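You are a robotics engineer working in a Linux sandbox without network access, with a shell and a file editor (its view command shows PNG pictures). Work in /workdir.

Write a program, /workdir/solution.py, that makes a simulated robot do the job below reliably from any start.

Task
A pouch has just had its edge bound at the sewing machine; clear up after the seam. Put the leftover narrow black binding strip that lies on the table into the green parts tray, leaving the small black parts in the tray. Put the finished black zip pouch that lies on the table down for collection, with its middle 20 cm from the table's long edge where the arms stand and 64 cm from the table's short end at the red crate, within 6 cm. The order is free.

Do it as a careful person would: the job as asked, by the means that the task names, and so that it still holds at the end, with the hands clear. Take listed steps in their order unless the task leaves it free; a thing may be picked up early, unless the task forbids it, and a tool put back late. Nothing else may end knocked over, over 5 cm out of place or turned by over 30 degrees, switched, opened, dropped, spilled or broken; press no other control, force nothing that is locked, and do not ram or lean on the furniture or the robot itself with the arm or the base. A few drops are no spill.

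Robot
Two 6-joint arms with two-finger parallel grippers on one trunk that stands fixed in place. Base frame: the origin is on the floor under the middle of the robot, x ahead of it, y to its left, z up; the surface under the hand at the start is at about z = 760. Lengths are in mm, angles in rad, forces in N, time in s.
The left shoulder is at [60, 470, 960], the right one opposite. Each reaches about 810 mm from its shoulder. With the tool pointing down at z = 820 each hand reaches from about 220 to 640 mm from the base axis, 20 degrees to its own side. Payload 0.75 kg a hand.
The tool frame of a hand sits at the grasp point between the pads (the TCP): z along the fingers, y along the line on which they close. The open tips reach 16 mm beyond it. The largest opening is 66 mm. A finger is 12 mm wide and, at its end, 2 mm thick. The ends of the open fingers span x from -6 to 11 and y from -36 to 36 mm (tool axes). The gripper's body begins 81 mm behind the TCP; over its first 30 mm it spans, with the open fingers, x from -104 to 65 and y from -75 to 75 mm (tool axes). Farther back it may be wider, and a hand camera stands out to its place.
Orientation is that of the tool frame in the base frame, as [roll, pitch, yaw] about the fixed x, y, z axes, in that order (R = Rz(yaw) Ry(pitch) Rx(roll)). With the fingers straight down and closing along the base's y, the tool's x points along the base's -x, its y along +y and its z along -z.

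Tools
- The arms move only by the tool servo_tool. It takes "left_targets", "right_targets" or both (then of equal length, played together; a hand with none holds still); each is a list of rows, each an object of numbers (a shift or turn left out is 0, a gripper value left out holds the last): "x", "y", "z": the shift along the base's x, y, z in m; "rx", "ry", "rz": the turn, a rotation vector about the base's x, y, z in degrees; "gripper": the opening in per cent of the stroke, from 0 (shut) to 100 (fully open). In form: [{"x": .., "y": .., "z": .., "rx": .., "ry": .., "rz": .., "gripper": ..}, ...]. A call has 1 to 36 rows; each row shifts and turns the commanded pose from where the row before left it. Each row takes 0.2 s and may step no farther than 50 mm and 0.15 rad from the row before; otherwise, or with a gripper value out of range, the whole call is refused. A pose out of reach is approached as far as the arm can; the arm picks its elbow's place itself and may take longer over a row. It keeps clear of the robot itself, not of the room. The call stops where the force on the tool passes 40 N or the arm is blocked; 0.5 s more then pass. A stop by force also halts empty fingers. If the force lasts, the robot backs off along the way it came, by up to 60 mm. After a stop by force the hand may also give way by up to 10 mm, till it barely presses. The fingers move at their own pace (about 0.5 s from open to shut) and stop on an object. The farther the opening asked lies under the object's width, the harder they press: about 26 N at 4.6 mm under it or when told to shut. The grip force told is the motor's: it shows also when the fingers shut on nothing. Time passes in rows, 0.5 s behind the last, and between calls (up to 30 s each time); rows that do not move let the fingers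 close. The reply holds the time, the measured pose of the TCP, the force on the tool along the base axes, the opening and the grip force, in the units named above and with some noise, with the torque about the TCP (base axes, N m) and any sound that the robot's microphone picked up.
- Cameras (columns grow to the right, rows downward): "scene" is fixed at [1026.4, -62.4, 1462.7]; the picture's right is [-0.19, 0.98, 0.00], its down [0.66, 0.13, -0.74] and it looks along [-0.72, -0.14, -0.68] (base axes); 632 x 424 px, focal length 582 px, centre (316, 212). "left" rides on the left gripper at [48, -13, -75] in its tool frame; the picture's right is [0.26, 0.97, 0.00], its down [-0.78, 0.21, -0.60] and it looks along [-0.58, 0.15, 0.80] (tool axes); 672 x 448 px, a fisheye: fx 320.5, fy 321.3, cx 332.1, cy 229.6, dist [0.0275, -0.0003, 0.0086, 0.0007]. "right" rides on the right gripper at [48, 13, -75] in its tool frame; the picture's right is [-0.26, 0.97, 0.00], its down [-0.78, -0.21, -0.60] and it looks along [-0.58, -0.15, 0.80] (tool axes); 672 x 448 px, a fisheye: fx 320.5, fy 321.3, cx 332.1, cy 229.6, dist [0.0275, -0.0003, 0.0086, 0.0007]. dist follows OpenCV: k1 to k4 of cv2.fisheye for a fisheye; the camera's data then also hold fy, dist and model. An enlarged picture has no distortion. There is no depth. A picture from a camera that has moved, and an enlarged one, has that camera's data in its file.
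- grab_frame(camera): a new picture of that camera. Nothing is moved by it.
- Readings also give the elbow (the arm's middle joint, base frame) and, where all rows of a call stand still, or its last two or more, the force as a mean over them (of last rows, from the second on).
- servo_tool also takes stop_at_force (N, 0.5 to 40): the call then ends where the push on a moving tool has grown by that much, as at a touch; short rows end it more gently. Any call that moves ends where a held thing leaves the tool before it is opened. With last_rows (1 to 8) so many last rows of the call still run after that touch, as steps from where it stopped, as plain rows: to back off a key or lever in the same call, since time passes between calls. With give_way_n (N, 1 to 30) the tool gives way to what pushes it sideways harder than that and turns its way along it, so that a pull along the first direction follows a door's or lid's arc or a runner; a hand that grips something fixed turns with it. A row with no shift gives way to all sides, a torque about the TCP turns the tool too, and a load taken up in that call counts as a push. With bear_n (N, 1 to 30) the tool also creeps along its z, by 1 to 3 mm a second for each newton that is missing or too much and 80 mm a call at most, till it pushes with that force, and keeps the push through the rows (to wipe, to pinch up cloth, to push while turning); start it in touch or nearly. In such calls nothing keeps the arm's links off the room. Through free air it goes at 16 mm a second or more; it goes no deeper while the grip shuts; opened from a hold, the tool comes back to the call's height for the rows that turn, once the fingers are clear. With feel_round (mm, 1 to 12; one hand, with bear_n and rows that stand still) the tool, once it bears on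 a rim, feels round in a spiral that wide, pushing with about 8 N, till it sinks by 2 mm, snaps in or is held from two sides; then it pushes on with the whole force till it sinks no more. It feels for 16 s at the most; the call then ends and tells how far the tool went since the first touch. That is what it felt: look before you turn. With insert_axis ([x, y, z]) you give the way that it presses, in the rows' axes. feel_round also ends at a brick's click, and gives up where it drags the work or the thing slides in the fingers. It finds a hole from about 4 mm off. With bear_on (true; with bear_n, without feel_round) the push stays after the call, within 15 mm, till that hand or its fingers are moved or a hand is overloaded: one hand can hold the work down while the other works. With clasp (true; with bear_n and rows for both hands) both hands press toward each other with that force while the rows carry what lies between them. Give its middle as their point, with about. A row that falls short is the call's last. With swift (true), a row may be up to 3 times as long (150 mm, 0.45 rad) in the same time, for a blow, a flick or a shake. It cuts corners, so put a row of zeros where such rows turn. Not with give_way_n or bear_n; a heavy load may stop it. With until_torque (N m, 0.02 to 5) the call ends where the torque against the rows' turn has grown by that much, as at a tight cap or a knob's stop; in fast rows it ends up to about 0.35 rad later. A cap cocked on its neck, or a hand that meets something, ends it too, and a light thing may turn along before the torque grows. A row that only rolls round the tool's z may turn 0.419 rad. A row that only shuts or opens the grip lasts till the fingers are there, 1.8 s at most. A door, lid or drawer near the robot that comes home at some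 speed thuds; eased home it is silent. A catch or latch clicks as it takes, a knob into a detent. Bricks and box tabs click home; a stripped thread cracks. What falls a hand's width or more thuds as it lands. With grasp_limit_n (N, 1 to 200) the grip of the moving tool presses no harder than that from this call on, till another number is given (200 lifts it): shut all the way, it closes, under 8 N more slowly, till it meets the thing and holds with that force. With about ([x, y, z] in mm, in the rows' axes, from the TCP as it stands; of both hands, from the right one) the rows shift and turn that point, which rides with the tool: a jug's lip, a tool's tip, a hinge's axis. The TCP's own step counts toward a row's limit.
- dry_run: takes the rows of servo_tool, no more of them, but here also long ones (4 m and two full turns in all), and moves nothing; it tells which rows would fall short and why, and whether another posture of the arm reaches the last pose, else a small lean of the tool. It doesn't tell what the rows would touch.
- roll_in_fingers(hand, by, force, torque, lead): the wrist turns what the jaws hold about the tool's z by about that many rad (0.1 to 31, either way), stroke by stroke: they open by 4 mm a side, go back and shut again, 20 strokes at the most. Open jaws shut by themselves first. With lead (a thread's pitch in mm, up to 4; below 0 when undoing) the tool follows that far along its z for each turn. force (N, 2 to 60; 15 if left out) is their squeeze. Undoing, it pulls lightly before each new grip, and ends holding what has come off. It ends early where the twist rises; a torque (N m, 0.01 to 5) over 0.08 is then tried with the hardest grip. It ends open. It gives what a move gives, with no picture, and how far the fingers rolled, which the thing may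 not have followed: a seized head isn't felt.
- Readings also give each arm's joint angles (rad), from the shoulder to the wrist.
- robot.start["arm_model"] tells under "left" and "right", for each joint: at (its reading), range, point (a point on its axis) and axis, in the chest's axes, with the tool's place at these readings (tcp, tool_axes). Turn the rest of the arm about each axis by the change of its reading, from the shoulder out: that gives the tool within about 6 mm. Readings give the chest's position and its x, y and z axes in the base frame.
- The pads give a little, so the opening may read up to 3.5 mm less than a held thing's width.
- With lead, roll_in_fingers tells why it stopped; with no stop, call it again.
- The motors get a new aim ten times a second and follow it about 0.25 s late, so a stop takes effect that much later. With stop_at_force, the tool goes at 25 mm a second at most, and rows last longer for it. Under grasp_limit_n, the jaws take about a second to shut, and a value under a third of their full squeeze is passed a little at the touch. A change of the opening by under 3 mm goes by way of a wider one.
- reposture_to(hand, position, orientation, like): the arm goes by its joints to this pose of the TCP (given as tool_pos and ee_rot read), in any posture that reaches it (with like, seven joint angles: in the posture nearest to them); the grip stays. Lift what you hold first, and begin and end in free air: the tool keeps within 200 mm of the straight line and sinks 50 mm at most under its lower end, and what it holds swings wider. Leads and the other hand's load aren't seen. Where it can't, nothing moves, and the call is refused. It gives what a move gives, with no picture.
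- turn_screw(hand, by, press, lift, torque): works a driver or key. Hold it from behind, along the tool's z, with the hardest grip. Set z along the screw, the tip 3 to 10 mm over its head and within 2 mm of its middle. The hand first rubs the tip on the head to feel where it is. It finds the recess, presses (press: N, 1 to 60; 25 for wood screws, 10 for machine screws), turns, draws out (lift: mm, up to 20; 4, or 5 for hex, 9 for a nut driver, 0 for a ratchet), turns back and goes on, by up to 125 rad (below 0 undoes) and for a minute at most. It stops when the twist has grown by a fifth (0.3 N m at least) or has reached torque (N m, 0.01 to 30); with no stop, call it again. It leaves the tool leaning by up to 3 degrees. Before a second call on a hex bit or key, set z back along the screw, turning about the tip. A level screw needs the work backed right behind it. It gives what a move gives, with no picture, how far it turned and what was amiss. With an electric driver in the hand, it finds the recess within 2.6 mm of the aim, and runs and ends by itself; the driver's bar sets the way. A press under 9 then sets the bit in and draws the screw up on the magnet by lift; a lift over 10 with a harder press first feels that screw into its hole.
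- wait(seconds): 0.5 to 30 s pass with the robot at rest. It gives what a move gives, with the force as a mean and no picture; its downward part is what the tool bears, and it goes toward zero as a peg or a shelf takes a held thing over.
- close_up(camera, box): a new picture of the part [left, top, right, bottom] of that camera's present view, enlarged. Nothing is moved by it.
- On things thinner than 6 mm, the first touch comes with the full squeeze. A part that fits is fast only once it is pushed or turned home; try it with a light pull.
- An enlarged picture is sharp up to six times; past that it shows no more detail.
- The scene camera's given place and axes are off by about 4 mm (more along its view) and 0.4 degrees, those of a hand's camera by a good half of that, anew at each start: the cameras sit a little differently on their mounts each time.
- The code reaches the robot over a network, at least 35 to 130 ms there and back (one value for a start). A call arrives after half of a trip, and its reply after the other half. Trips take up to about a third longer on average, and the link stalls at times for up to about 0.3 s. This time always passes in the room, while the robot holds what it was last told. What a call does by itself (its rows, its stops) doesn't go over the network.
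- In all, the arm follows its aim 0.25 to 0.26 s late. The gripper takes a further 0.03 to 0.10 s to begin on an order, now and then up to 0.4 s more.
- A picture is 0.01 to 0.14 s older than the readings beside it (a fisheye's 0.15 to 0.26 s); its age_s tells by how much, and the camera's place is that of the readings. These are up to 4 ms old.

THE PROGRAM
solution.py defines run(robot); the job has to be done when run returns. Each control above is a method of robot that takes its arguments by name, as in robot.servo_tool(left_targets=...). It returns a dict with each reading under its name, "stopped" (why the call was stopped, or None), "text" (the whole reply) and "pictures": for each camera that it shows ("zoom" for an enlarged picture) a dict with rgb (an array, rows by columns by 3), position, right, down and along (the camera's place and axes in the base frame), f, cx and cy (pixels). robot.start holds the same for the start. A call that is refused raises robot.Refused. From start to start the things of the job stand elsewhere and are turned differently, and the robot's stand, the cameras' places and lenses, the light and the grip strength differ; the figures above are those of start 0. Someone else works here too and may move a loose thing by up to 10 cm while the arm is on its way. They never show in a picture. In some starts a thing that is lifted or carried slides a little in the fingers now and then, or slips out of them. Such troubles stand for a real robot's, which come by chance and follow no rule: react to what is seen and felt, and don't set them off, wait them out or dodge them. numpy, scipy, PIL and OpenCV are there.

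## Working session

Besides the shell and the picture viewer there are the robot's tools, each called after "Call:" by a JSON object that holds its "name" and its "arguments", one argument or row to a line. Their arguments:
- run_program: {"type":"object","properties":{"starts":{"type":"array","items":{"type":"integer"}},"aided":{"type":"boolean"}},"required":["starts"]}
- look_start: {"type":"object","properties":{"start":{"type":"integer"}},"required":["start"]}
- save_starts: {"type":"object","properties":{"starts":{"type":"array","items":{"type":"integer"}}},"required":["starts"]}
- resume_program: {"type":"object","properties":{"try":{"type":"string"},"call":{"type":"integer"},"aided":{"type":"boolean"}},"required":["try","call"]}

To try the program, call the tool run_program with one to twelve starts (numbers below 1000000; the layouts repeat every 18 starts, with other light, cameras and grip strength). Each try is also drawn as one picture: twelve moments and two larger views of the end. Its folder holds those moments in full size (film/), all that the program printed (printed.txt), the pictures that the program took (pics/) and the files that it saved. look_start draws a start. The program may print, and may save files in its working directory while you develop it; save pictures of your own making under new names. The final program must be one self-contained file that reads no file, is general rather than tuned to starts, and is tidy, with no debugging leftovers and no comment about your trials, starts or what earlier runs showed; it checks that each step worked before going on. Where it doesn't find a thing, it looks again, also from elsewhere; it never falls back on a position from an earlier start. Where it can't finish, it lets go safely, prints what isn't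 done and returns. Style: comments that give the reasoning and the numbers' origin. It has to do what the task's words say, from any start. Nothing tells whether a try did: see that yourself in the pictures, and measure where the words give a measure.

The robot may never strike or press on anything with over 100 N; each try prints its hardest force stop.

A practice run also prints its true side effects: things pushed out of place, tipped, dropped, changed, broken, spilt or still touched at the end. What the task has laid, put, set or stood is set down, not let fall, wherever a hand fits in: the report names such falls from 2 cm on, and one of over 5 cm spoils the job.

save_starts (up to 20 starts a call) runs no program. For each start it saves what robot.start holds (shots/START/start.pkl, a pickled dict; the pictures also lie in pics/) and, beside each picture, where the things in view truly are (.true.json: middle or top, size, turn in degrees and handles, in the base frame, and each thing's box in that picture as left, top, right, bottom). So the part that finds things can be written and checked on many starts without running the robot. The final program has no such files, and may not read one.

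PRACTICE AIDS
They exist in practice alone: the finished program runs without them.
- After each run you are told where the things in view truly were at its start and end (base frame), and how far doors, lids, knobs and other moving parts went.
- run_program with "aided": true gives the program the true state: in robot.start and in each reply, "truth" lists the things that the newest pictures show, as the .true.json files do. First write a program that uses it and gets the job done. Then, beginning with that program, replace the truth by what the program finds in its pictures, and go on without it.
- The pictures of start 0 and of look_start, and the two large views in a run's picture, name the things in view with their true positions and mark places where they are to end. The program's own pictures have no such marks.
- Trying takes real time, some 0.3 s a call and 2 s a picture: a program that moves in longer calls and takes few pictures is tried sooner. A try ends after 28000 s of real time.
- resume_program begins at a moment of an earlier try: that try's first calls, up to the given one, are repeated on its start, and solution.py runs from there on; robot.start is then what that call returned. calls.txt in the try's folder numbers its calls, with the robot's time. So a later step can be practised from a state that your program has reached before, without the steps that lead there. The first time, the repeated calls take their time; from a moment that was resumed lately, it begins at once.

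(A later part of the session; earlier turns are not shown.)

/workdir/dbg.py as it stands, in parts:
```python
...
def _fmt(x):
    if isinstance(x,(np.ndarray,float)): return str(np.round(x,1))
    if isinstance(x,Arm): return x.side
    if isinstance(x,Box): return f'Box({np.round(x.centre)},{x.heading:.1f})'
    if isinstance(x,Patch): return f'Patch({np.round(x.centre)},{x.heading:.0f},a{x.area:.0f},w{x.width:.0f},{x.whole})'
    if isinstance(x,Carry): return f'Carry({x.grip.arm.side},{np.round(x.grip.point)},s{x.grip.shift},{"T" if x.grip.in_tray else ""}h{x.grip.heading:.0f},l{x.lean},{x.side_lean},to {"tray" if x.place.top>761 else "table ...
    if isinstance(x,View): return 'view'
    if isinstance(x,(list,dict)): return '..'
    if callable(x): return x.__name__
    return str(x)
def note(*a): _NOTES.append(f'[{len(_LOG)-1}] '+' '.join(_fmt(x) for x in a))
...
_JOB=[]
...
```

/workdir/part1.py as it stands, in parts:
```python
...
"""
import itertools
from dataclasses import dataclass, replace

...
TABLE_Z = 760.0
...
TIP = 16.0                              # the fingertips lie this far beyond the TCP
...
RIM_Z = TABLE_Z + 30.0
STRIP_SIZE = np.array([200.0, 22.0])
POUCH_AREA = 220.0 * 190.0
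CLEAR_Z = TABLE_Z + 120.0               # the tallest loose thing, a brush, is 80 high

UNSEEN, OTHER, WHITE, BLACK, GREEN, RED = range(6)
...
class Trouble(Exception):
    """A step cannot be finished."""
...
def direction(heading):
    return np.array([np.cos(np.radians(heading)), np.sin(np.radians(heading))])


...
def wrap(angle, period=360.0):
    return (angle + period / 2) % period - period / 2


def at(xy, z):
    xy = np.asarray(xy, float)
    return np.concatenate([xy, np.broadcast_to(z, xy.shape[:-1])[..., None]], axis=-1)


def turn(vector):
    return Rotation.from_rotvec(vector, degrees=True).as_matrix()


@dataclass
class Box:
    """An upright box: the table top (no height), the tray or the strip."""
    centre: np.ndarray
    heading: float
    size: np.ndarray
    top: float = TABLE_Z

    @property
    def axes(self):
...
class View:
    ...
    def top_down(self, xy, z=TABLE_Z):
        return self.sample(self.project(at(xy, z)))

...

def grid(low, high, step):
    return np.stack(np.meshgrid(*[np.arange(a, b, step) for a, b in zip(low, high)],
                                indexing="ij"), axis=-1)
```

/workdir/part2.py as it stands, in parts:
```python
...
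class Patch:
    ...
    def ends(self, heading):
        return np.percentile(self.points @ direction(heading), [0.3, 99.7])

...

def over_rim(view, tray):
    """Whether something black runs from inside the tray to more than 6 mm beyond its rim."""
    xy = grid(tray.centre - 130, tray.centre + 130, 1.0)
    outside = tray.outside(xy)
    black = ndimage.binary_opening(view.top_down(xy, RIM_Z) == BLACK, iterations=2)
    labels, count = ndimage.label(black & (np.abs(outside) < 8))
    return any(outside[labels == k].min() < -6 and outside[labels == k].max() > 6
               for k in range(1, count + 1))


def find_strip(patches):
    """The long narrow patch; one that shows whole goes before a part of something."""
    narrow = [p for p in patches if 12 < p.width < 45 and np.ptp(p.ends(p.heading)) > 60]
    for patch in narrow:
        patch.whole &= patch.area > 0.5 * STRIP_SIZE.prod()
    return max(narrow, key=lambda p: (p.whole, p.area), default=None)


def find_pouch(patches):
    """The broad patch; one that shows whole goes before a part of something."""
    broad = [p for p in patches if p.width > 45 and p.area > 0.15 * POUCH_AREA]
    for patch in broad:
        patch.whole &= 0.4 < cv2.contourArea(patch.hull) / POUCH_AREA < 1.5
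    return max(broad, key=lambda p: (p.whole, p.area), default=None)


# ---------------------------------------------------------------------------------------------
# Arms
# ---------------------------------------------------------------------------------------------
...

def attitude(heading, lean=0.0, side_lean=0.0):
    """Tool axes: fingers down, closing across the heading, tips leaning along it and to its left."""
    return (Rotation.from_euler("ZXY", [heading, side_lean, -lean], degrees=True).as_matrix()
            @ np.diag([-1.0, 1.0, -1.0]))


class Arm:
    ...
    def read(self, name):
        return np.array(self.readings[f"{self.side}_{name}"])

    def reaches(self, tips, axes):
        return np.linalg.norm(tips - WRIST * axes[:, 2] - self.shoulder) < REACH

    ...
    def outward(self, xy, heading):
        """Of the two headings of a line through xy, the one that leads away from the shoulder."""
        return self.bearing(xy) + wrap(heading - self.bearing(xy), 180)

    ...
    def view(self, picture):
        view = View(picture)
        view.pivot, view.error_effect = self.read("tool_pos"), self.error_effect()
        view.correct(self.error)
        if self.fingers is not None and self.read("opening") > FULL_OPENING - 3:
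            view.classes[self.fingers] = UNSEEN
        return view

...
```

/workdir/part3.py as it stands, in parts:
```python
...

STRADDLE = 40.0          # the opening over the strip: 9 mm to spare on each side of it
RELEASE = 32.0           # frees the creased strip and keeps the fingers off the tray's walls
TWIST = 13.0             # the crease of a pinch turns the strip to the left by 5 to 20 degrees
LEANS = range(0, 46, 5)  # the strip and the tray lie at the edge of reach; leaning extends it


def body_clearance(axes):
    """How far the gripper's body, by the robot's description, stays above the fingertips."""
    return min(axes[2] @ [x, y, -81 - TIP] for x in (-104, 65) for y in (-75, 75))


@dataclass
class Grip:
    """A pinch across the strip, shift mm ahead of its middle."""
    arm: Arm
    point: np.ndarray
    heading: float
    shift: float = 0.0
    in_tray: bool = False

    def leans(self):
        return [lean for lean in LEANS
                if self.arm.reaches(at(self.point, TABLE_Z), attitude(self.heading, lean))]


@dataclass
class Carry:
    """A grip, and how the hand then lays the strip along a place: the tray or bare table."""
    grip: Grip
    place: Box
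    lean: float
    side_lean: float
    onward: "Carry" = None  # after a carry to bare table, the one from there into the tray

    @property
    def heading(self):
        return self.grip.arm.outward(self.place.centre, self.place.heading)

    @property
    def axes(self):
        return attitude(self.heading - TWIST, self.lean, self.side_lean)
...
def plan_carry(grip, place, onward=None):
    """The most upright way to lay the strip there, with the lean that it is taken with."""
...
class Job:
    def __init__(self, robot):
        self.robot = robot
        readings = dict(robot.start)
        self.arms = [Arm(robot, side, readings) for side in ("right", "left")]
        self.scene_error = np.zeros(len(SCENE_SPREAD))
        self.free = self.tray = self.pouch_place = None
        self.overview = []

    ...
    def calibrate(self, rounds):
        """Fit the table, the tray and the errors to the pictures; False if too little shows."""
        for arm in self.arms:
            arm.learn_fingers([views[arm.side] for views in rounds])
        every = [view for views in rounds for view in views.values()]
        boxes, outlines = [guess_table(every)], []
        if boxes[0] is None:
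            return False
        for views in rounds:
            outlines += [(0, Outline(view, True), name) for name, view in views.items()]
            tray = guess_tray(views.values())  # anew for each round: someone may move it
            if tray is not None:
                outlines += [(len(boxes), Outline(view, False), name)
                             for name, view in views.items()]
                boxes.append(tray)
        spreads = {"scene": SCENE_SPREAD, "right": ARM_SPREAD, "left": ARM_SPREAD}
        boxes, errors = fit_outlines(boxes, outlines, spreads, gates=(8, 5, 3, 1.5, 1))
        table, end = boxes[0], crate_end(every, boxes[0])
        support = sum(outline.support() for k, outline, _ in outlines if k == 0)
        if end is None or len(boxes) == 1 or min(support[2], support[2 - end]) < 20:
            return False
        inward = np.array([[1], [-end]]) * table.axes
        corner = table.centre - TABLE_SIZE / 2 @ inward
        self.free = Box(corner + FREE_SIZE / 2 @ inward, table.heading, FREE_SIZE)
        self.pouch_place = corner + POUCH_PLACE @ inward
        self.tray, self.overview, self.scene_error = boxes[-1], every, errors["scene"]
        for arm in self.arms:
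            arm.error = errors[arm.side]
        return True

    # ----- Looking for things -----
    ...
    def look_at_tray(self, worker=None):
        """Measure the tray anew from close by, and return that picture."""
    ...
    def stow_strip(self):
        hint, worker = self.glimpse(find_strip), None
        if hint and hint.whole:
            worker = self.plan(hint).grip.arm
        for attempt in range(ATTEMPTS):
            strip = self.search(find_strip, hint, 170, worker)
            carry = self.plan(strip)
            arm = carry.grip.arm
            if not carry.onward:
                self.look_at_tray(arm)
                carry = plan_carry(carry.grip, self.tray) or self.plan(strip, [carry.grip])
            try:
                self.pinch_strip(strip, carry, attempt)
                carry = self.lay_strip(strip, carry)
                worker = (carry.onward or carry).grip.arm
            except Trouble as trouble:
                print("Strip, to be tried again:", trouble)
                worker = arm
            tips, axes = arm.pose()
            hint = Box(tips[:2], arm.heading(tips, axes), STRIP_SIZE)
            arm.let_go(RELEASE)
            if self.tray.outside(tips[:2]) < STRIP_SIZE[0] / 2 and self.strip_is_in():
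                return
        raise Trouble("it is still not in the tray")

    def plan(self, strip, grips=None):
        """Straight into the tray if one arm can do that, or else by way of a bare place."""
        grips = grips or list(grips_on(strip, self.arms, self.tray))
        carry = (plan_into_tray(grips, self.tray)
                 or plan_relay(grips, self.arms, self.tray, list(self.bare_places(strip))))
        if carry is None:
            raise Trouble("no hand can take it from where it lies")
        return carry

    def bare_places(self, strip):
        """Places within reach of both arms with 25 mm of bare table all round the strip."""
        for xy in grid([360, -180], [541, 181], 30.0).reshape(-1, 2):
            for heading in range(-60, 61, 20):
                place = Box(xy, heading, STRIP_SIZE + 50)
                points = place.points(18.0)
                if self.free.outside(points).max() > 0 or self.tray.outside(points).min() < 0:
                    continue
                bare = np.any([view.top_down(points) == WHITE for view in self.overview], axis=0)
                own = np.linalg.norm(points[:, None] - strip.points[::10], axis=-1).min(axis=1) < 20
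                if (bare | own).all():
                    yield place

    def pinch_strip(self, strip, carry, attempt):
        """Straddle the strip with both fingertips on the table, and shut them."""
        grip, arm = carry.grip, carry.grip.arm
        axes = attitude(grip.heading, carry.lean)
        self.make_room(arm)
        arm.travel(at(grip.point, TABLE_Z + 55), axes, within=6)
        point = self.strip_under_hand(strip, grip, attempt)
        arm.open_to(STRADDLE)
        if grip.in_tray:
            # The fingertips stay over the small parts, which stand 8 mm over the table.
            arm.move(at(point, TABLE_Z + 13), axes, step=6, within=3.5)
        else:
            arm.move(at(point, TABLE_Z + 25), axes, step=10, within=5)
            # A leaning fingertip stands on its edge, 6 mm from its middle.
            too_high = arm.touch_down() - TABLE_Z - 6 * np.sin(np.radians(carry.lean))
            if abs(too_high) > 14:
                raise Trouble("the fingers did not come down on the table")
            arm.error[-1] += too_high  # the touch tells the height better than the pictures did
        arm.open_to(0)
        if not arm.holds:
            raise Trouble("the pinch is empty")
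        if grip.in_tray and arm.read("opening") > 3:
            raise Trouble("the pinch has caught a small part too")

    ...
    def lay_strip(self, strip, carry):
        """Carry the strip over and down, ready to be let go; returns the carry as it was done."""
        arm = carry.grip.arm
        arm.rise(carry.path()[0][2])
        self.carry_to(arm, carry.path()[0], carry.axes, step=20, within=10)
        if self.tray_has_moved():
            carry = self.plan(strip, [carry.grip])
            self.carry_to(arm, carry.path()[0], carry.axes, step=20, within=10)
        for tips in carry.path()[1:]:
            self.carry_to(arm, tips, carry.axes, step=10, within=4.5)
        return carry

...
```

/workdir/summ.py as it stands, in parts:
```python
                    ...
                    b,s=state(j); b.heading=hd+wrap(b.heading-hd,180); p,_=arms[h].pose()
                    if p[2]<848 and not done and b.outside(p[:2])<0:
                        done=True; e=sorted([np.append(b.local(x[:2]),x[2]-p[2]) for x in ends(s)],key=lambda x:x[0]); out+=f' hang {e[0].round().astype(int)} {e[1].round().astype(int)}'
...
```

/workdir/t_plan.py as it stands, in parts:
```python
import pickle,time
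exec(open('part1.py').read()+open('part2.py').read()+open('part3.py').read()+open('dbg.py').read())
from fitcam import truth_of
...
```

View /workdir/v/a.png

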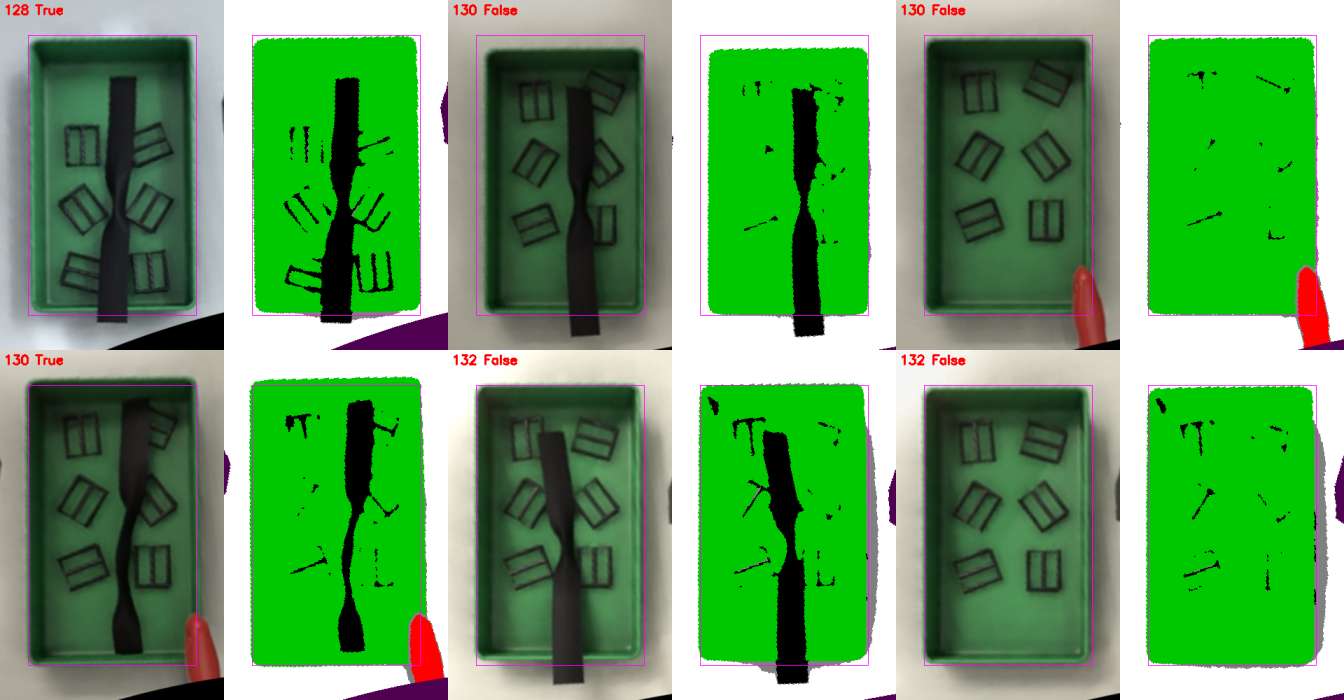

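```bash
cd /workdir && python - <<'EOF'
s=open('part2.py').read()
a=s.index("def over_rim"); b=s.index("def find_strip")
s=s[:a]+'''def over_rim(view, tray):
    """Whether something black runs from inside the tray out past the green of its rim."""
    xy = grid(tray.centre - 130, tray.centre + 130, 1.0)
    seen = view.top_down(xy, RIM_Z)
    green = np.argwhere((seen == GREEN) & (tray.outside(xy) < 5))[:, ::-1].astype(np.int32)
    within = cv2.fillConvexPoly(np.zeros_like(seen), cv2.convexHull(green), 1) > 0
    labels, _ = ndimage.label(ndimage.binary_opening(seen == BLACK, iterations=2))
    inside = labels[ndimage.binary_erosion(within, iterations=8)]
    outside = labels[~ndimage.binary_dilation(within, iterations=2)]
    return np.intersect1d(inside, outside).any()


def find_brush(views, free):
    """Spots over which, at some height, most pictures show the red of the brush's back.

    Its handle stands off the table, so the table under it may well show bare.
    """
    xy = replace(free, size=free.size + [0, 400]).points(8.0)
    seen = np.array([[view.top_down(xy, z) for view in views]
                     for z in np.arange(TABLE_Z + 10, BRUSH_Z, 15)])
    clear = np.isin(seen, [WHITE, GREEN, OTHER]).sum(axis=1)
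    return xy[((seen == RED).sum(axis=1) > clear).any(axis=0)]


'''+s[b:]
open('part2.py','w').write(s)

s=open('part1.py').read()
s=s.replace("CLEAR_Z = TABLE_Z + 120.0               # the tallest loose thing, a brush, is 80 high\n",
"BRUSH_Z = TABLE_Z + 80.0                # the top of the tallest loose thing\nCLEAR_Z = BRUSH_Z + 40.0\n")
s=s.replace('''def turn(vector):
    return Rotation.from_rotvec(vector, degrees=True).as_matrix()
''','''def turn(vector):
    return Rotation.from_rotvec(vector, degrees=True).as_matrix()


def grid(low, high, step):
    return np.stack(np.meshgrid(*[np.arange(a, b, step) for a, b in zip(low, high)],
                                indexing="ij"), axis=-1)


def gaps(xy, others):
    """For each of the points, the distance to the nearest of the others."""
    return np.linalg.norm(xy[..., None, :] - others, axis=-1).min(axis=-1, initial=np.inf)
''')
a=s.rindex("\n\ndef grid(low"); s=s[:a]
open('part1.py','w').write(s)

s=open('part3.py').read()
a=s.index("STRADDLE = 40.0"); b=s.index("# ---------------------------------------------------------------------------------------------\n# The job")
s=s[:a]+'''STRADDLE = 40.0          # the opening over the strip: 9 mm to spare on each side of it
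RELEASE = 32.0           # frees the creased strip and keeps the fingers off the tray's walls
TWIST = 13.0             # the crease of a pinch turns the strip to the left by 5 to 20 degrees
TUCK = 14.0              # a little more than the error of a hand's place along the tray
LEANS = range(0, 46, 5)  # the strip and the tray lie at the edge of reach; leaning extends it
SURE_LEAN = 25           # with more, the arm is so stretched that it lays up to 20 mm off
# The lower face of the gripper's body, from the fingertips, by the robot's description.
BODY = at(grid([-104, -75], [66, 76], 24.0).reshape(-1, 2), -81 - TIP)


@dataclass
class Grip:
    """A pinch across the strip, shift mm ahead of its middle."""
    arm: Arm
    point: np.ndarray
    heading: float
    shift: float = 0.0
    in_tray: bool = False


@dataclass
class Carry:
    """A grip, and how the hand then lays the strip along a place: the tray or bare table."""
    grip: Grip
    place: Box
    lean: float
    side_lean: float
    onward: "Carry" = None  # after a carry to bare table, the one from there into the tray

    @property
    def heading(self):
        return self.grip.arm.outward(self.place.centre, self.place.heading)

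    @property
    def axes(self):
        return attitude(self.heading - TWIST, self.lean, self.side_lean)

    @property
    def slant(self):
        return self.lean + abs(self.side_lean)

    def path(self):
        """The fingertips' way down, by stages of (mm ahead of the place's middle, height).

        The strip is as long as the tray. Held at its middle, its ends hang 25 to 50 mm down and
        span 170. The near end goes in first; drawing back lets the far end drop in; both slide out
        to the walls as the middle comes down to 9 mm over the small parts. On bare table, the
        longer end is laid first.
        """
        shift, tilt = self.grip.shift, 0.3 * abs(self.side_lean)
        if self.onward:
            hang = min(45 + 1.4 * abs(shift), 90)
            stages = (0, 60 + hang), (0.6 * shift, 52), (shift, 9 + tilt)
        else:
            stages = (TUCK, 105), (TUCK, 78), (TUCK, 47), (-TUCK, 47), (0, 17 + tilt)
        return [at(self.place.centre + ahead * direction(self.heading), TABLE_Z + height)
                for ahead, height in stages]


@dataclass
class Planner:
    """Chooses the hand, the grip and the way by which the strip gets into the tray."""
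    arms: list
    tray: Box
    brush: np.ndarray

    def fits(self, arm, tips, axes):
        """Whether the pose is in reach, with the gripper's body over the rim and off the brush."""
        if not arm.reaches(tips, axes):
            return False
        body = tips + BODY @ axes.T
        low = body[body[:, 2] < BRUSH_Z + 10]
        return (low[:, 2] > RIM_Z).all() and (gaps(low[:, :2], self.brush) > 30).all()

    def leans(self, grip):
        return [lean for lean in LEANS
                if self.fits(grip.arm, at(grip.point, TABLE_Z), attitude(grip.heading, lean))]

    def grips_on(self, strip):
        """Where the fingers can straddle the strip with no wall of the tray between or under them."""
        for arm, shift in itertools.product(self.arms, (0, -20, 20, -40, 40, -60, 60, -75, 75)):
            along = arm.outward(strip.centre, strip.heading)
            ahead = strip.points @ direction(along) - strip.ends(along).mean()
            section = strip.points[np.abs(ahead - shift) < 4]
            course = strip.course(section.mean(axis=0)) if len(section) else None
            if course is None:
                continue
            point, heading = course[0], along + wrap(course[1] - along, 180)
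            fingers = Box(point, heading, np.array([24, STRADDLE + 8])).points(4.0)
            clearance = self.tray.outside(fingers)
            if clearance.min() > 4 or clearance.max() < -7:
                yield Grip(arm, point, heading, shift, in_tray=clearance.max() < 0)

    def carry(self, grip, place, onward=None):
        """The most upright way to lay the strip there, with the lean that it is taken with."""
        options = [Carry(grip, place, lean, side_lean, onward)
                   for lean in self.leans(grip) for side_lean in (0, 8, -8, 16, -16)]
        for carry in sorted(options, key=lambda option: option.slant):
            axes = carry.axes
            if all(self.fits(grip.arm, tips, axes) for tips in carry.path()):
                return carry
        return None

    def direct(self, grips):
        """Into the tray; only a strip held at its middle comes to lie flat in it."""
        carries = [self.carry(grip, self.tray) for grip in grips
                   if grip.shift == 0 and not grip.in_tray]
        return min(filter(None, carries), key=lambda carry: carry.slant, default=None)

    def relay(self, grips, places):
        """To that one of the places from which the strip goes on into the tray best."""
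        onwards = [self.direct([Grip(arm, place.centre, arm.outward(place.centre, place.heading))
                                for arm in self.arms]) for place in places]
        routes = sorted(((onward, place) for onward, place in zip(onwards, places) if onward),
                        key=lambda route: route[0].slant)
        # On the table the middle is the best hold. In the tray it is next to the rim, where the
        # strip stands clear of the small parts.
        grips = sorted(grips, key=lambda grip: (
            grip.in_tray, -self.tray.outside(grip.point) if grip.in_tray else abs(grip.shift)))
        for most_slant, grip in itertools.product((SURE_LEAN, 60), grips):
            if min(self.leans(grip), default=90) > most_slant:
                continue
            for onward, place in routes:
                carry = self.carry(grip, place, onward)
                if carry and carry.slant <= most_slant:
                    return carry
        return None


'''+s[b:]
a=s.index("    def plan(self, strip"); b=s.index("    def pinch_strip")
s=s[:a]+'''    def plan(self, strip, grips=None):
        """Straight into the tray if one arm does that well, or else by way of a bare place."""
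        planner = Planner(self.arms, self.tray, self.brush)
        grips = grips or list(planner.grips_on(strip))
        direct = planner.direct(grips)
        if direct and direct.lean <= SURE_LEAN:
            return direct
        relay = planner.relay(grips, list(self.bare_places(strip)))
        if relay and (direct is None or relay.onward.lean <= SURE_LEAN):
            return relay
        if direct is None:
            raise Trouble("no hand can take it from where it lies")
        return direct

    def bare_places(self, strip):
        """Places in front of the robot with 25 mm of bare table all round the strip."""
        for xy in grid([330, -180], [541, 181], 30.0).reshape(-1, 2):
            if gaps(xy, self.brush) < STRIP_SIZE[0] / 2 + 35:
                continue
            for heading in range(-80, 81, 20):
                place = Box(xy, heading, STRIP_SIZE + 50)
                points = place.points(18.0)
                if self.free.outside(points).max() > 0 or self.tray.outside(points).min() < 0:
                    continue
                bare = np.any([view.top_down(points) == WHITE for view in self.overview], axis=0)
                if (bare | (gaps(points, strip.points[::10]) < 20)).all():
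                    yield place

'''+s[b:]
s=s.replace("carry = plan_carry(carry.grip, self.tray) or self.plan(strip, [carry.grip])","carry = self.plan(strip, [carry.grip])")
s=s.replace("self.free = self.tray = self.pouch_place = None","self.free = self.tray = self.brush = self.pouch_place = None")
s=s.replace("""            arm.error = errors[arm.side]
        return True""","""            arm.error = errors[arm.side]
        self.brush = find_brush(every, self.free)
        return True""")
open('part3.py','w').write(s)
EOF
cat t_plan.py; tail -5 part1.py
```

```text
import pickle,time
exec(open('part1.py').read()+open('part2.py').read()+open('part3.py').read()+open('dbg.py').read())
from fitcam import truth_of
class R: pass
class V:
    def top_down(s,p): return np.where(p[:,1]>s.y,WHITE,BLACK)
for i in range(18):
    rb=R(); rb.start=pickle.load(open(f'shots/{i}/start.pkl','rb')); T=truth_of(i); j=Job(rb)
    s=np.array(T['binding strip at the needle']['centre'][:2]); t=T['green parts tray']; j.tray=Box(np.array(t['centre'][:2]),t['yaw'],TRAY_SIZE,RIM_Z)
    j.free=Box(s+[-3,-171],0,FREE_SIZE); strip=Patch(Box(s,-3,STRIP_SIZE).points(2.),0,0,True); t0=time.time(); v=V(); v.y=s[1]-225; j.overview=[v]
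    c=j.plan(strip); o=_fmt(c)
    if c.place is not j.tray: o+=' '+_fmt(j.plan(Patch(Box(c.place.centre,c.place.heading,STRIP_SIZE).points(2.),0,0,True)))
    print(i,o,round(time.time()-t0,2))
        """Angles in degrees between the matched pixels and their sides."""
        return np.degrees((self.rays[self.used] * self._sides(box)[1][self.side]).sum(axis=1))

    def support(self):
        return np.bincount(self.side, minlength=4)
```

```bash
cd /workdir && python - <<'EOF'
s=open('part3.py').read()
s=s.replace("""            arm = carry.grip.arm
            if not carry.onward:
                self.look_at_tray(arm)
                carry = self.plan(strip, [carry.grip])
""","""            if not carry.onward:
                self.look_at_tray(carry.grip.arm)
                carry = self.plan(strip)
            arm = carry.grip.arm
""")
open('part3.py','w').write(s)
s=open('t_plan.py').read()
s=s.replace("    c=j.plan(strip)","    b=T.get('hand brush',{}).get('centre',{2:[518,409],9:[382,424]}.get(i,[382,517])); j.brush=Box(np.array(b[:2]),90,np.array([290,50])).points(8.)\n    c=j.plan(strip)")
open('t_plan.py','w').write(s)
EOF
python t_plan.py
```

```text
0 Carry(right,[ 498. -119.],s0,h-3,l25,16,to tray[451.  47.]h8) 0.05
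1 Carry(right,[498. -69.],s0,h-3,l15,16,to tray[397.  68.]h22) 0.04
2 Carry(right,[498. -19.],s0,h-3,l25,0,to table[330. -30.]h100) Carry(left,[330. -30.],s0,h-80,l0,0,to tray[515. 164.]h-14) 5.07
3 Carry(right,[ 549. -119.],s0,h-3,l10,8,to tray[393.  13.]h-20) 0.02
4 Carry(right,[498. -19.],s0,h-3,l25,0,to table[330. -30.]h100) Carry(left,[330. -29.],s0,h-80,l0,0,to tray[497. 141.]h-97) 3.94
5 Carry(right,[ 549. -119.],s0,h-3,l10,0,to table[ 420. -120.]h-40) Carry(left,[ 420. -120.],s0,h-40,l35,0,to tray[475.  11.]h-16) 2.62
6 Carry(right,[498. -19.],s0,h-3,l25,0,to table[330. -30.]h100) Carry(left,[330. -29.],s0,h-80,l0,0,to tray[474. 137.]h-119) 3.7
7 Carry(right,[549. -69.],s0,h-3,l25,0,to table[360.   0.]h100) Carry(left,[360.  -1.],s0,h-80,l0,8,to tray[502.  83.]h-128) 3.16
8 Carry(right,[ 549. -119.],s0,h-3,l20,0,to tray[408.  27.]h33) 0.03
9 Carry(right,[ 498. -119.],s0,h-3,l0,8,to table[390.   0.]h0) Carry(left,[390.   0.],s0,h0,l0,0,to tray[412. 116.]h11) 6.69
10 Carry(right,[ 498. -119.],s0,h-3,l0,0,to table[330. -90.]h100) Carry(left,[330. -90.],s0,h-80,l15,0,to tray[432.  68.]h-106) 2.46
11 Carry(right,[498. -19.],s0,h-3,l25,0,to table[390.   0.]h0) Carry(left,[390.   0.],s0,h0,l0,0,to tray[429. 117.]h-4) 4.04
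12 Carry(right,[ 498. -119.],s0,h-3,l0,0,to table[ 330. -120.]h100) Carry(left,[ 330. -120.],s0,h-80,l25,0,to tray[507.  40.]h10) 4.48
13 Carry(right,[ 549. -119.],s0,h-3,l15,16,to tray[381.  73.]h-2) 0.04
14 Carry(right,[498. -69.],s0,h-3,l10,0,to table[390. -30.]h-20) Carry(left,[391. -30.],s0,h-20,l10,0,to tray[428.  86.]h-12) 4.12
15 Carry(right,[498. -69.],s0,h-3,l10,0,to table[330. -30.]h100) Carry(left,[330. -30.],s0,h-80,l0,0,to tray[464. 157.]h-26) 5.26
16 Carry(right,[498. -19.],s0,h-3,l25,0,to table[330. -30.]h100) Carry(left,[330. -30.],s0,h-80,l0,8,to tray[519. 132.]h-83) 4.19
17 Carry(right,[498. -19.],s0,h-3,l25,0,to table[330. -30.]h100) Carry(left,[330. -29.],s0,h-80,l0,0,to tray[457. 194.]h-17) 5.66
```

```bash
cd /workdir && python - <<'EOF'
s=open('part3.py').read()
s=s.replace("(TUCK, 105), (TUCK, 78), (TUCK, 47), (-TUCK, 47), (0, 17 + tilt)","(-TUCK, 105), (-TUCK, 78), (-TUCK, 47), (TUCK, 47), (0, 17 + tilt)")
s=s.replace("The near end goes in first; drawing back lets the far end drop in; both slide out","The far end goes in first; moving ahead lets the near end drop in; both slide out")
a=s.index("        for xy in grid([330, -180]"); b=s.index("    def pinch_strip")
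s=s[:a]+'''        spots = grid([330, -180], [541, 181], 30.0).reshape(-1, 2)
        spots = spots[gaps(spots, self.brush) > STRIP_SIZE[0] / 2 + 35]
        for heading, xy in itertools.product(sorted(range(-80, 81, 20), key=abs), spots):
            place = Box(xy, heading, STRIP_SIZE + 50)
            points = place.points(18.0)
            if self.free.outside(points).max() > 0 or self.tray.outside(points).min() < 0:
                continue
            bare = np.any([view.top_down(points) == WHITE for view in self.overview], axis=0)
            if (bare | (gaps(points, strip.points[::10]) < 20)).all():
                yield place

'''+s[b:]
s=s.replace("""        options = [Carry(grip, place, lean, side_lean, onward)
                   for lean in self.leans(grip) for side_lean in (0, 8, -8, 16, -16)]
        for carry in sorted(options, key=lambda option: option.slant):
            axes = carry.axes
            if all(self.fits(grip.arm, tips, axes) for tips in carry.path()):
""","""        options = [Carry(grip, place, lean, side_lean, onward)
                   for lean in self.leans(grip) for side_lean in (0, 8, -8, 16, -16)]
        for carry in sorted(options, key=lambda option: option.slant):
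            axes = carry.axes
            if all(self.fits(grip.arm, tips, axes) for tips in carry.path()):
""")
open('part3.py','w').write(s)
EOF
python t_plan.py
```

```text
0 Carry(right,[ 498. -119.],s0,h-3,l20,16,to tray[451.  47.]h8) 0.03
1 Carry(right,[498. -69.],s0,h-3,l15,16,to tray[397.  68.]h22) 0.02
2 Carry(right,[498. -19.],s0,h-3,l25,0,to table[390.   0.]h0) Carry(left,[390.   0.],s0,h0,l0,0,to tray[515. 164.]h-14) 5.55
3 Carry(right,[ 549. -119.],s0,h-3,l10,8,to tray[393.  13.]h-20) 0.03
4 Carry(right,[498. -19.],s0,h-3,l25,0,to table[390.   0.]h0) Carry(left,[390.   0.],s0,h0,l0,0,to tray[497. 141.]h-97) 4.17
5 Carry(right,[ 549. -119.],s0,h-3,l15,16,to tray[475.  11.]h-16) 0.02
6 Carry(right,[498. -19.],s0,h-3,l25,0,to table[390.   0.]h140) Carry(left,[390.   0.],s0,h-40,l0,0,to tray[474. 137.]h-119) 4.75
7 Carry(right,[549. -69.],s0,h-3,l25,0,to table[360.   0.]h100) Carry(left,[360.  -1.],s0,h-80,l0,8,to tray[502.  83.]h-128) 3.73
8 Carry(right,[ 549. -119.],s0,h-3,l15,0,to tray[408.  27.]h33) 0.02
9 Carry(right,[ 498. -119.],s0,h-3,l0,8,to table[390.   0.]h0) Carry(left,[390.   0.],s0,h0,l0,0,to tray[412. 116.]h11) 5.31
10 Carry(right,[ 498. -119.],s0,h-3,l0,0,to table[330. -90.]h100) Carry(left,[330. -90.],s0,h-80,l15,0,to tray[432.  68.]h-106) 2.49
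11 Carry(right,[498. -19.],s0,h-3,l25,0,to table[390.   0.]h0) Carry(left,[390.   0.],s0,h0,l0,0,to tray[429. 117.]h-4) 4.48
12 Carry(right,[ 498. -119.],s0,h-3,l0,0,to table[390. -60.]h140) Carry(left,[390. -60.],s0,h-40,l20,0,to tray[507.  40.]h10) 4.59
13 Carry(right,[ 549. -119.],s0,h-3,l10,16,to tray[381.  73.]h-2) 0.04
14 Carry(right,[498. -69.],s0,h-3,l10,0,to table[390. -30.]h-20) Carry(left,[391. -30.],s0,h-20,l10,0,to tray[428.  86.]h-12) 6.19
15 Carry(right,[498. -69.],s0,h-3,l10,0,to table[390.   0.]h0) Carry(left,[390.   0.],s0,h0,l0,0,to tray[464. 157.]h-26) 8.79
16 Carry(right,[498. -19.],s0,h-3,l25,0,to table[390.   0.]h140) Carry(left,[390.   0.],s0,h-40,l5,0,to tray[519. 132.]h-83) 6.92
17 Carry(right,[498. -19.],s0,h-3,l25,0,to table[390.   0.]h0) Carry(left,[390.   0.],s0,h-0,l0,0,to tray[457. 194.]h-17) 8.37
```

```bash
cd /workdir && python - <<'EOF'
s=open('part2.py').read()
s=s.replace("def attitude(heading,","@functools.lru_cache(maxsize=None)\ndef attitude(heading,")
open('part2.py','w').write(s)
s=open('part1.py').read()
s=s.replace("import itertools\n","import functools\nimport itertools\n")
open('part1.py','w').write(s)
s=open('dbg.py').read()
s=s.replace("    if isinstance(x,View): return 'view'","    if isinstance(x,View): return 'view'\n    if isinstance(x,Grip): return 'grip'\n    if isinstance(x,tuple): return '(..)'").replace("if isinstance(x,(np.ndarray,float)): return","if isinstance(x,np.ndarray) and x.ndim>1: return 'axes'\n    if isinstance(x,(np.ndarray,float)): return")
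open('dbg.py','w').write(s)
s=open('summ.py').read()
s=s.replace("if p[2]<848 and","if p[2]<850 and")
open('summ.py','w').write(s)
EOF
python t_plan.py | awk '{print $1,$NF}' | tr '\n' ';'; cat > bias.py <<'EOF'


_path=Carry.path
def _biased(self):
    p=_path(self)
    if self.onward or not _JOB or any(e[0]=='lay_strip' and 'to tray' in e[3] for e in _EV): return p
    sign=1 if int(_JOB[0].pouch_place[0]*1000)%2 else -1
    if not any('BIAS' in n for n in _NOTES): note('BIAS',sign*16)
    return [q+at(sign*16*direction(self.heading),0.0) for q in p]
Carry.path=_biased
EOF
cat part1.py part2.py part3.py dbg.py > solution.py
```

```text
0 0.05;1 0.04;2 6.17;3 0.03;4 4.37;5 0.04;6 4.15;7 3.47;8 0.04;9 5.7;10 2.5;11 4.15;12 4.26;13 0.04;14 5.14;15 7.03;16 4.99;17 6.55;
```

Call:
{"name": "run_program", "arguments": {
  "starts": [144,148,150,151,154,156,160],
  "aided": true
}}

```text
start 144: the program ran to its end; ended at 122 s after 80 calls; force stops 0; side effects: none; picture: runs/015_start144/film.png
truly, at the start (base frame, mm): binding strip at the needle middle [498.0, -119.0, 761.0]; green parts tray middle [451.0, 47.0, 775.0], turned 8.0 degrees; pouch at the needle middle [570.0, -440.0, 766.0]; table back strip top [382.0, -130.0, 760.0], turned 90.0 degrees; black strap slider middle [418.0, 69.0, 766.0], turned 119.0 degrees; black strap slider middle [425.0, 17.0, 766.0], turned 8.0 degrees; black strap slider middle [467.0, 76.0, 766.0], turned 156.0 degrees; black strap slider middle [474.0, 24.0, 766.0], turned 45.0 degrees; black strap slider middle [517.0, 82.0, 766.0], turned -167.0 degrees; black strap slider middle [524.0, 31.0, 766.0], turned 82.0 degrees; hand brush middle [428.0, 309.0, 799.0], turned 90.0 degrees;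 red thread cone middle [610.0, 365.0, 890.0], turned 90.0 degrees
truly, at the end (base frame, mm): binding strip at the needle middle [451.0, 50.0, 771.0]; green parts tray middle [451.0, 47.0, 775.0], turned 8.0 degrees; pouch at the needle middle [445.0, -187.0, 765.0]; table back strip top [382.0, -130.0, 760.0], turned 90.0 degrees; hand brush middle [428.0, 309.0, 799.0], turned 90.0 degrees; red thread cone middle [610.0, 365.0, 890.0], turned 90.0 degrees; black strap slider middle [418.0, 69.0, 766.0], turned 119.0 degrees; black strap slider middle [467.0, 76.0, 766.0], turned 156.0 degrees
truly, parts that move: bobbin winder latch turns from -35 (shut) to 10 (open) degrees: -35 at the start, -35 to -35 on the way, -35 at the end; bobbin winder spindle turns from 0 (shut) to 360 (open) degrees: 0 at the start, 0 to 0 on the way, 0 at the end; presser foot lifter turns from 0 (shut) to 85 (open) degrees: 84.5 at the start, 84.5 to 84.5 on the way, 84.5 at the end; foot pressure knob turns from -180 (shut) to 180 (open) degrees: 0 at the start, 0 to 0 on the way, 0 at the end; presser foot slides from 0 (shut) to 14 (open) mm: 11.7 at the start, 11.7 to 11.7 on the way, 11.7 at the end; needle lamp switch turns from -40 (shut) to 40 (open) degrees: -40 at the start, -40 to -40 on the way, -40 at the end; bobbin cover plate slides from 0 (shut) to 58 (open) mm: 0 at the start, 0 to 0 on the way, 0 at the end; needle bar slides from -1 (shut) to 34 (open) mm: 0 at the start, 0 to 0 on the way, 0 at the end

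start 148: the program ran to its end; ended at 193 s after 119 calls; force stops 0; side effects: none; picture: runs/015_start148/film.png
truly, at the start (base frame, mm): binding strip at the needle middle [498.0, -19.0, 761.0]; green parts tray middle [497.0, 141.0, 775.0], turned -97.0 degrees; pouch at the needle middle [570.0, -340.0, 766.0]; table back strip top [382.0, -30.0, 760.0], turned 90.0 degrees; black strap slider middle [463.0, 75.0, 766.0], turned -23.0 degrees; black strap slider middle [515.0, 68.0, 766.0], turned 88.0 degrees; black strap slider middle [469.0, 124.0, 766.0], turned -60.0 degrees; black strap slider middle [475.0, 174.0, 766.0], turned -97.0 degrees; hand brush middle [382.0, 348.0, 799.0], turned 90.0 degrees; black strap slider middle [520.0, 118.0, 766.0], turned 51.0 degrees; black strap slider middle [526.0, 168.0, 766.0], turned 14.0 degrees
truly, at the end (base frame, mm): binding strip at the needle middle [499.0, 140.0, 770.0]; green parts tray middle [497.0, 141.0, 775.0], turned -97.0 degrees; pouch at the needle middle [442.0, -94.0, 766.0]; table back strip top [382.0, -30.0, 760.0], turned 90.0 degrees; hand brush middle [382.0, 348.0, 799.0], turned 90.0 degrees; red thread cone middle [610.0, 465.0, 890.0], turned 90.0 degrees; black strap slider middle [475.0, 174.0, 766.0], turned -97.0 degrees; black strap slider middle [526.0, 168.0, 766.0], turned 14.0 degrees; black strap slider middle [469.0, 124.0, 766.0], turned -60.0 degrees
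truly, parts that move: presser foot lifter turns from 0 (shut) to 85 (open) degrees: 84.5 at the start, 84.5 to 84.5 on the way, 84.5 at the end; presser foot slides from 0 (shut) to 14 (open) mm: 11.7 at the start, 11.7 to 11.7 on the way, 11.7 at the end; foot pressure knob turns from -180 (shut) to 180 (open) degrees: 0 at the start, 0 to 0 on the way, 0 at the end; bobbin cover plate slides from 0 (shut) to 58 (open) mm: 0 at the start, 0 to 0 on the way, 0 at the end; needle bar slides from -1 (shut) to 34 (open) mm: 0 at the start, 0 to 0 on the way, 0 at the end; bobbin winder spindle turns from 0 (shut) to 360 (open) degrees: 0 at the start, 0 to 0 on the way, 0 at the end; bobbin winder latch turns from -35 (shut) to 10 (open) degrees: -35 at the start, -35 to -35 on the way, -35 at the end; needle lamp switch turns from -40 (shut) to 40 (open) degrees: -40 at the start, -40 to -40 on the way, -40 at the end

start 150: the program ran to its end; ended at 194 s after 117 calls; force stops 0; side effects: none; picture: runs/015_start150/film.png
truly, at the start (base frame, mm): binding strip at the needle middle [498.0, -19.0, 761.0]; green parts tray middle [474.0, 137.0, 775.0], turned -119.0 degrees; pouch at the needle middle [570.0, -340.0, 766.0]; table back strip top [382.0, -30.0, 760.0], turned 90.0 degrees; black strap slider middle [442.0, 132.0, 766.0], turned -82.0 degrees; black strap slider middle [466.0, 176.0, 766.0], turned -119.0 degrees; black strap slider middle [417.0, 88.0, 766.0], turned -45.0 degrees; black strap slider middle [487.0, 107.0, 766.0], turned 29.0 degrees; black strap slider middle [511.0, 151.0, 766.0], turned -8.0 degrees; black strap slider middle [463.0, 63.0, 766.0], turned 66.0 degrees; hand brush middle [452.0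, 409.0, 799.0], turned 90.0 degrees; red thread cone middle [610.0, 465.0, 890.0], turned 90.0 degrees
truly, at the end (base frame, mm): binding strip at the needle middle [476.0, 135.0, 770.0]; green parts tray middle [474.0, 137.0, 775.0], turned -119.0 degrees; pouch at the needle middle [443.0, -86.0, 765.0]; table back strip top [382.0, -30.0, 760.0], turned 90.0 degrees; hand brush middle [452.0, 409.0, 799.0], turned 90.0 degrees; red thread cone middle [610.0, 465.0, 890.0], turned 90.0 degrees; black strap slider middle [466.0, 176.0, 766.0], turned -119.0 degrees; black strap slider middle [442.0, 132.0, 766.0], turned -82.0 degrees; black strap slider middle [511.0, 151.0, 766.0], turned -8.0 degrees; black strap slider middle [417.0, 88.0, 766.0], turned -45.0 degrees; black strap slider middle [487.0, 107.0, 766.0], turned 29.0 degrees
truly, parts that move: presser foot lifter turns from 0 (shut) to 85 (open) degrees: 84.5 at the start, 84.5 to 84.5 on the way, 84.5 at the end; presser foot slides from 0 (shut) to 14 (open) mm: 11.7 at the start, 11.7 to 11.7 on the way, 11.7 at the end; walking foot slides from -10 (shut) to 10 (open) mm: 0 at the start, 0 to 0 on the way, 0 at the end; foot pressure knob turns from -180 (shut) to 180 (open) degrees: 0 at the start, 0 to 0 on the way, 0 at the end; bobbin cover plate slides from 0 (shut) to 58 (open) mm: 0 at the start, 0 to 0 on the way, 0 at the end; bobbin winder spindle turns from 0 (shut) to 360 (open) degrees: 0 at the start, 0 to 0 on the way, 0 at the end; bobbin winder latch turns from -35 (shut) to 10 (open) degrees: -35 at the start, -35 to -35 on the way, -35 at the end; needle lamp switch turns from -40 (shut) to 40 (open) degrees: -40 at the start, -40 to -40 on the way, -40 at the end

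start 151: the program ran to its end; ended at 177 s after 110 calls; force stops 0; side effects: none; picture: runs/015_start151/film.png
truly, at the start (base frame, mm): binding strip at the needle middle [548.0, -69.0, 761.0]; green parts tray middle [502.0, 83.0, 775.0], turned -128.0 degrees; pouch at the needle middle [620.0, -390.0, 766.0]; table back strip top [432.0, -80.0, 760.0], turned 90.0 degrees; black strap slider middle [439.0, 44.0, 766.0], turned -54.0 degrees; black strap slider middle [469.0, 83.0, 766.0], turned -91.0 degrees; black strap slider middle [500.0, 123.0, 766.0], turned -128.0 degrees; black strap slider middle [480.0, 12.0, 766.0], turned 57.0 degrees; black strap slider middle [510.0, 51.0, 766.0], turned 20.0 degrees; black strap slider middle [541.0, 91.0, 766.0], turned -17.0 degrees; hand brush middle [552.0, 359.0, 799.0], turned 90.0 degrees
truly, at the end (base frame, mm): binding strip at the needle middle [496.0, 88.0, 774.0]; green parts tray middle [502.0, 83.0, 775.0], turned -128.0 degrees; pouch at the needle middle [494.0, -133.0, 765.0]; table back strip top [432.0, -80.0, 760.0], turned 90.0 degrees; hand brush middle [552.0, 359.0, 799.0], turned 90.0 degrees; red thread cone middle [660.0, 415.0, 890.0], turned 90.0 degrees; black strap slider middle [500.0, 123.0, 766.0], turned -128.0 degrees
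truly, parts that move: presser foot lifter turns from 0 (shut) to 85 (open) degrees: 84.5 at the start, 84.5 to 84.5 on the way, 84.5 at the end; presser foot slides from 0 (shut) to 14 (open) mm: 11.7 at the start, 11.7 to 11.7 on the way, 11.7 at the end; foot pressure knob turns from -180 (shut) to 180 (open) degrees: 0 at the start, 0 to 0 on the way, 0 at the end; needle lamp switch turns from -40 (shut) to 40 (open) degrees: -40 at the start, -40 to -40 on the way, -40 at the end; bobbin cover plate slides from 0 (shut) to 58 (open) mm: 0 at the start, 0 to 0 on the way, 0 at the end; needle bar slides from -1 (shut) to 34 (open) mm: 0 at the start, 0 to 0 on the way, 0 at the end; bobbin winder spindle turns from 0 (shut) to 360 (open) degrees: 0 at the start, 0 to 0 on the way, 0 at the end; bobbin winder latch turns from -35 (shut) to 10 (open) degrees: -35 at the start, -35 to -35 on the way, -35 at the end

start 154: the program ran to its end; ended at 138 s after 83 calls; force stops 0; side effects: none; picture: runs/015_start154/film.png
truly, at the start (base frame, mm): binding strip at the needle middle [498.0, -119.0, 761.0]; green parts tray middle [432.0, 68.0, 775.0], turned -106.0 degrees; pouch at the needle middle [570.0, -440.0, 766.0]; table back strip top [382.0, -130.0, 760.0], turned 90.0 degrees; black strap slider middle [415.0, 104.0, 766.0], turned -106.0 degrees; black strap slider middle [401.0, 56.0, 766.0], turned -69.0 degrees; black strap slider middle [388.0, 8.0, 766.0], turned -32.0 degrees; black strap slider middle [465.0, 90.0, 766.0], turned 5.0 degrees; black strap slider middle [451.0, 42.0, 766.0], turned 42.0 degrees; black strap slider middle [437.0, -6.0, 766.0], turned 79.0 degrees; hand brush middle [305.0, 309.0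, 799.0], turned 90.0 degrees; red thread cone middle [610.0, 365.0, 890.0], turned 90.0 degrees
truly, at the end (base frame, mm): binding strip at the needle middle [421.0, 70.0, 770.0]; green parts tray middle [432.0, 68.0, 775.0], turned -106.0 degrees; pouch at the needle middle [442.0, -181.0, 766.0]; table back strip top [382.0, -130.0, 760.0], turned 90.0 degrees; hand brush middle [305.0, 309.0, 799.0], turned 90.0 degrees; red thread cone middle [610.0, 365.0, 890.0], turned 90.0 degrees; black strap slider middle [415.0, 104.0, 766.0], turned -106.0 degrees; black strap slider middle [465.0, 90.0, 766.0], turned 5.0 degrees; black strap slider middle [399.0, 55.0, 766.0], turned -70.0 degrees
truly, parts that move: bobbin winder latch turns from -35 (shut) to 10 (open) degrees: -35 at the start, -35 to -35 on the way, -35 at the end; bobbin winder spindle turns from 0 (shut) to 360 (open) degrees: 0 at the start, 0 to 0 on the way, 0 at the end; presser foot lifter turns from 0 (shut) to 85 (open) degrees: 84.5 at the start, 84.5 to 84.5 on the way, 84.5 at the end; foot pressure knob turns from -180 (shut) to 180 (open) degrees: 0 at the start, 0 to 0 on the way, 0 at the end; needle lamp switch turns from -40 (shut) to 40 (open) degrees: -40 at the start, -40 to -40 on the way, -40 at the end; presser foot slides from 0 (shut) to 14 (open) mm: 11.7 at the start, 11.7 to 11.7 on the way, 11.7 at the end; needle bar slides from -1 (shut) to 34 (open) mm: 0 at the start, 0 to 0 on the way, 0 at the end; bobbin cover plate slides from 0 (shut) to 58 (open) mm: 0 at the start, 0 to 0 on the way, 0 at the end

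start 156: the program ran to its end; ended at 190 s after 110 calls; force stops 0; side effects: none; picture: runs/015_start156/film.png
truly, at the start (base frame, mm): binding strip at the needle middle [498.0, -119.0, 761.0]; green parts tray middle [507.0, 40.0, 775.0], turned 10.0 degrees; pouch at the needle middle [570.0, -440.0, 766.0]; table back strip top [382.0, -130.0, 760.0], turned 90.0 degrees; black strap slider middle [473.0, 60.0, 766.0], turned 121.0 degrees; black strap slider middle [482.0, 9.0, 766.0], turned 10.0 degrees; black strap slider middle [522.0, 69.0, 766.0], turned 158.0 degrees; black strap slider middle [531.0, 18.0, 766.0], turned 47.0 degrees; black strap slider middle [571.0, 78.0, 766.0], turned -165.0 degrees; black strap slider middle [581.0, 27.0, 766.0], turned 84.0 degrees; hand brush middle [507.0, 309.0, 799.0], turned 90.0 degrees; presser foot lifter middle [765.0, -205.0, 902.0], turned to 84.5 degrees (shut 0.0, open 85.0); red thread cone middle [610.0, 365.0, 890.0], turned 90.0 degrees
truly, at the end (base frame, mm): binding strip at the needle middle [507.0, 36.0, 770.0]; green parts tray middle [507.0, 40.0, 775.0], turned 10.0 degrees; pouch at the needle middle [443.0, -192.0, 765.0]; table back strip top [382.0, -130.0, 760.0], turned 90.0 degrees; hand brush middle [507.0, 309.0, 799.0], turned 90.0 degrees; red thread cone middle [610.0, 365.0, 890.0], turned 90.0 degrees
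truly, parts that move: presser foot lifter turns from 0 (shut) to 85 (open) degrees: 84.5 at the start, 84.5 to 84.5 on the way, 84.5 at the end; bobbin winder latch turns from -35 (shut) to 10 (open) degrees: -35 at the start, -35 to -35 on the way, -35 at the end; bobbin winder spindle turns from 0 (shut) to 360 (open) degrees: 0 at the start, 0 to 0 on the way, 0 at the end; foot pressure knob turns from -180 (shut) to 180 (open) degrees: 0 at the start, 0 to 0 on the way, 0 at the end; presser foot slides from 0 (shut) to 14 (open) mm: 11.7 at the start, 11.7 to 11.7 on the way, 11.7 at the end; needle lamp switch turns from -40 (shut) to 40 (open) degrees: -40 at the start, -40 to -40 on the way, -40 at the end; bobbin cover plate slides from 0 (shut) to 58 (open) mm: 0 at the start, 0 to 0 on the way, 0 at the end; needle bar slides from -1 (shut) to 34 (open) mm: 0 at the start, 0 to 0 on the way, 0 at the end

start 160: the program ran to its end; ended at 177 s after 109 calls; force stops 0; side effects: none; picture: runs/015_start160/film.png
truly, at the start (base frame, mm): binding strip at the needle middle [498.0, -19.0, 761.0]; green parts tray middle [519.0, 132.0, 775.0], turned -83.0 degrees; pouch at the needle middle [570.0, -340.0, 766.0]; table back strip top [382.0, -30.0, 760.0], turned 90.0 degrees; black strap slider middle [490.0, 159.0, 766.0], turned -83.0 degrees; black strap slider middle [496.0, 109.0, 766.0], turned -46.0 degrees; black strap slider middle [501.0, 59.0, 766.0], turned -9.0 degrees; black strap slider middle [541.0, 165.0, 766.0], turned 28.0 degrees; black strap slider middle [547.0, 115.0, 766.0], turned 65.0 degrees; black strap slider middle [553.0, 66.0, 766.0], turned 102.0 degrees; presser foot lifter middle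 [765.0, -105.0, 902.0], turned to 84.5 degrees (shut 0.0, open 85.0)
truly, at the end (base frame, mm): binding strip at the needle middle [519.0, 133.0, 769.0]; green parts tray middle [519.0, 132.0, 775.0], turned -83.0 degrees; pouch at the needle middle [438.0, -87.0, 765.0]; table back strip top [382.0, -30.0, 760.0], turned 90.0 degrees; hand brush middle [382.0, 512.0, 799.0], turned 90.0 degrees; red thread cone middle [610.0, 465.0, 890.0], turned 90.0 degrees; black strap slider middle [490.0, 159.0, 766.0], turned -83.0 degrees; black strap slider middle [543.0, 166.0, 766.0], turned 25.0 degrees; black strap slider middle [496.0, 109.0, 766.0], turned -46.0 degrees
truly, parts that move: presser foot lifter turns from 0 (shut) to 85 (open) degrees: 84.5 at the start, 84.5 to 84.5 on the way, 84.5 at the end; presser foot slides from 0 (shut) to 14 (open) mm: 11.7 at the start, 11.7 to 11.7 on the way, 11.7 at the end; foot pressure knob turns from -180 (shut) to 180 (open) degrees: 0 at the start, 0 to 0 on the way, 0 at the end; needle lamp switch turns from -40 (shut) to 40 (open) degrees: -40 at the start, -40 to -40 on the way, -40 at the end; bobbin cover plate slides from 0 (shut) to 58 (open) mm: 0 at the start, 0 to 0 on the way, 0 at the end; handwheel turns from 0 (shut) to 360 (open) degrees: 0 at the start, 0 to 0 on the way, 0 at the end; walking foot slides from -10 (shut) to 10 (open) mm: 0 at the start, 0 to 0 on the way, 0 at the end; needle bar slides from -1 (shut) to 34 (open) mm: 0 at the start, 0 to 0 on the way, 0 at the end
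```

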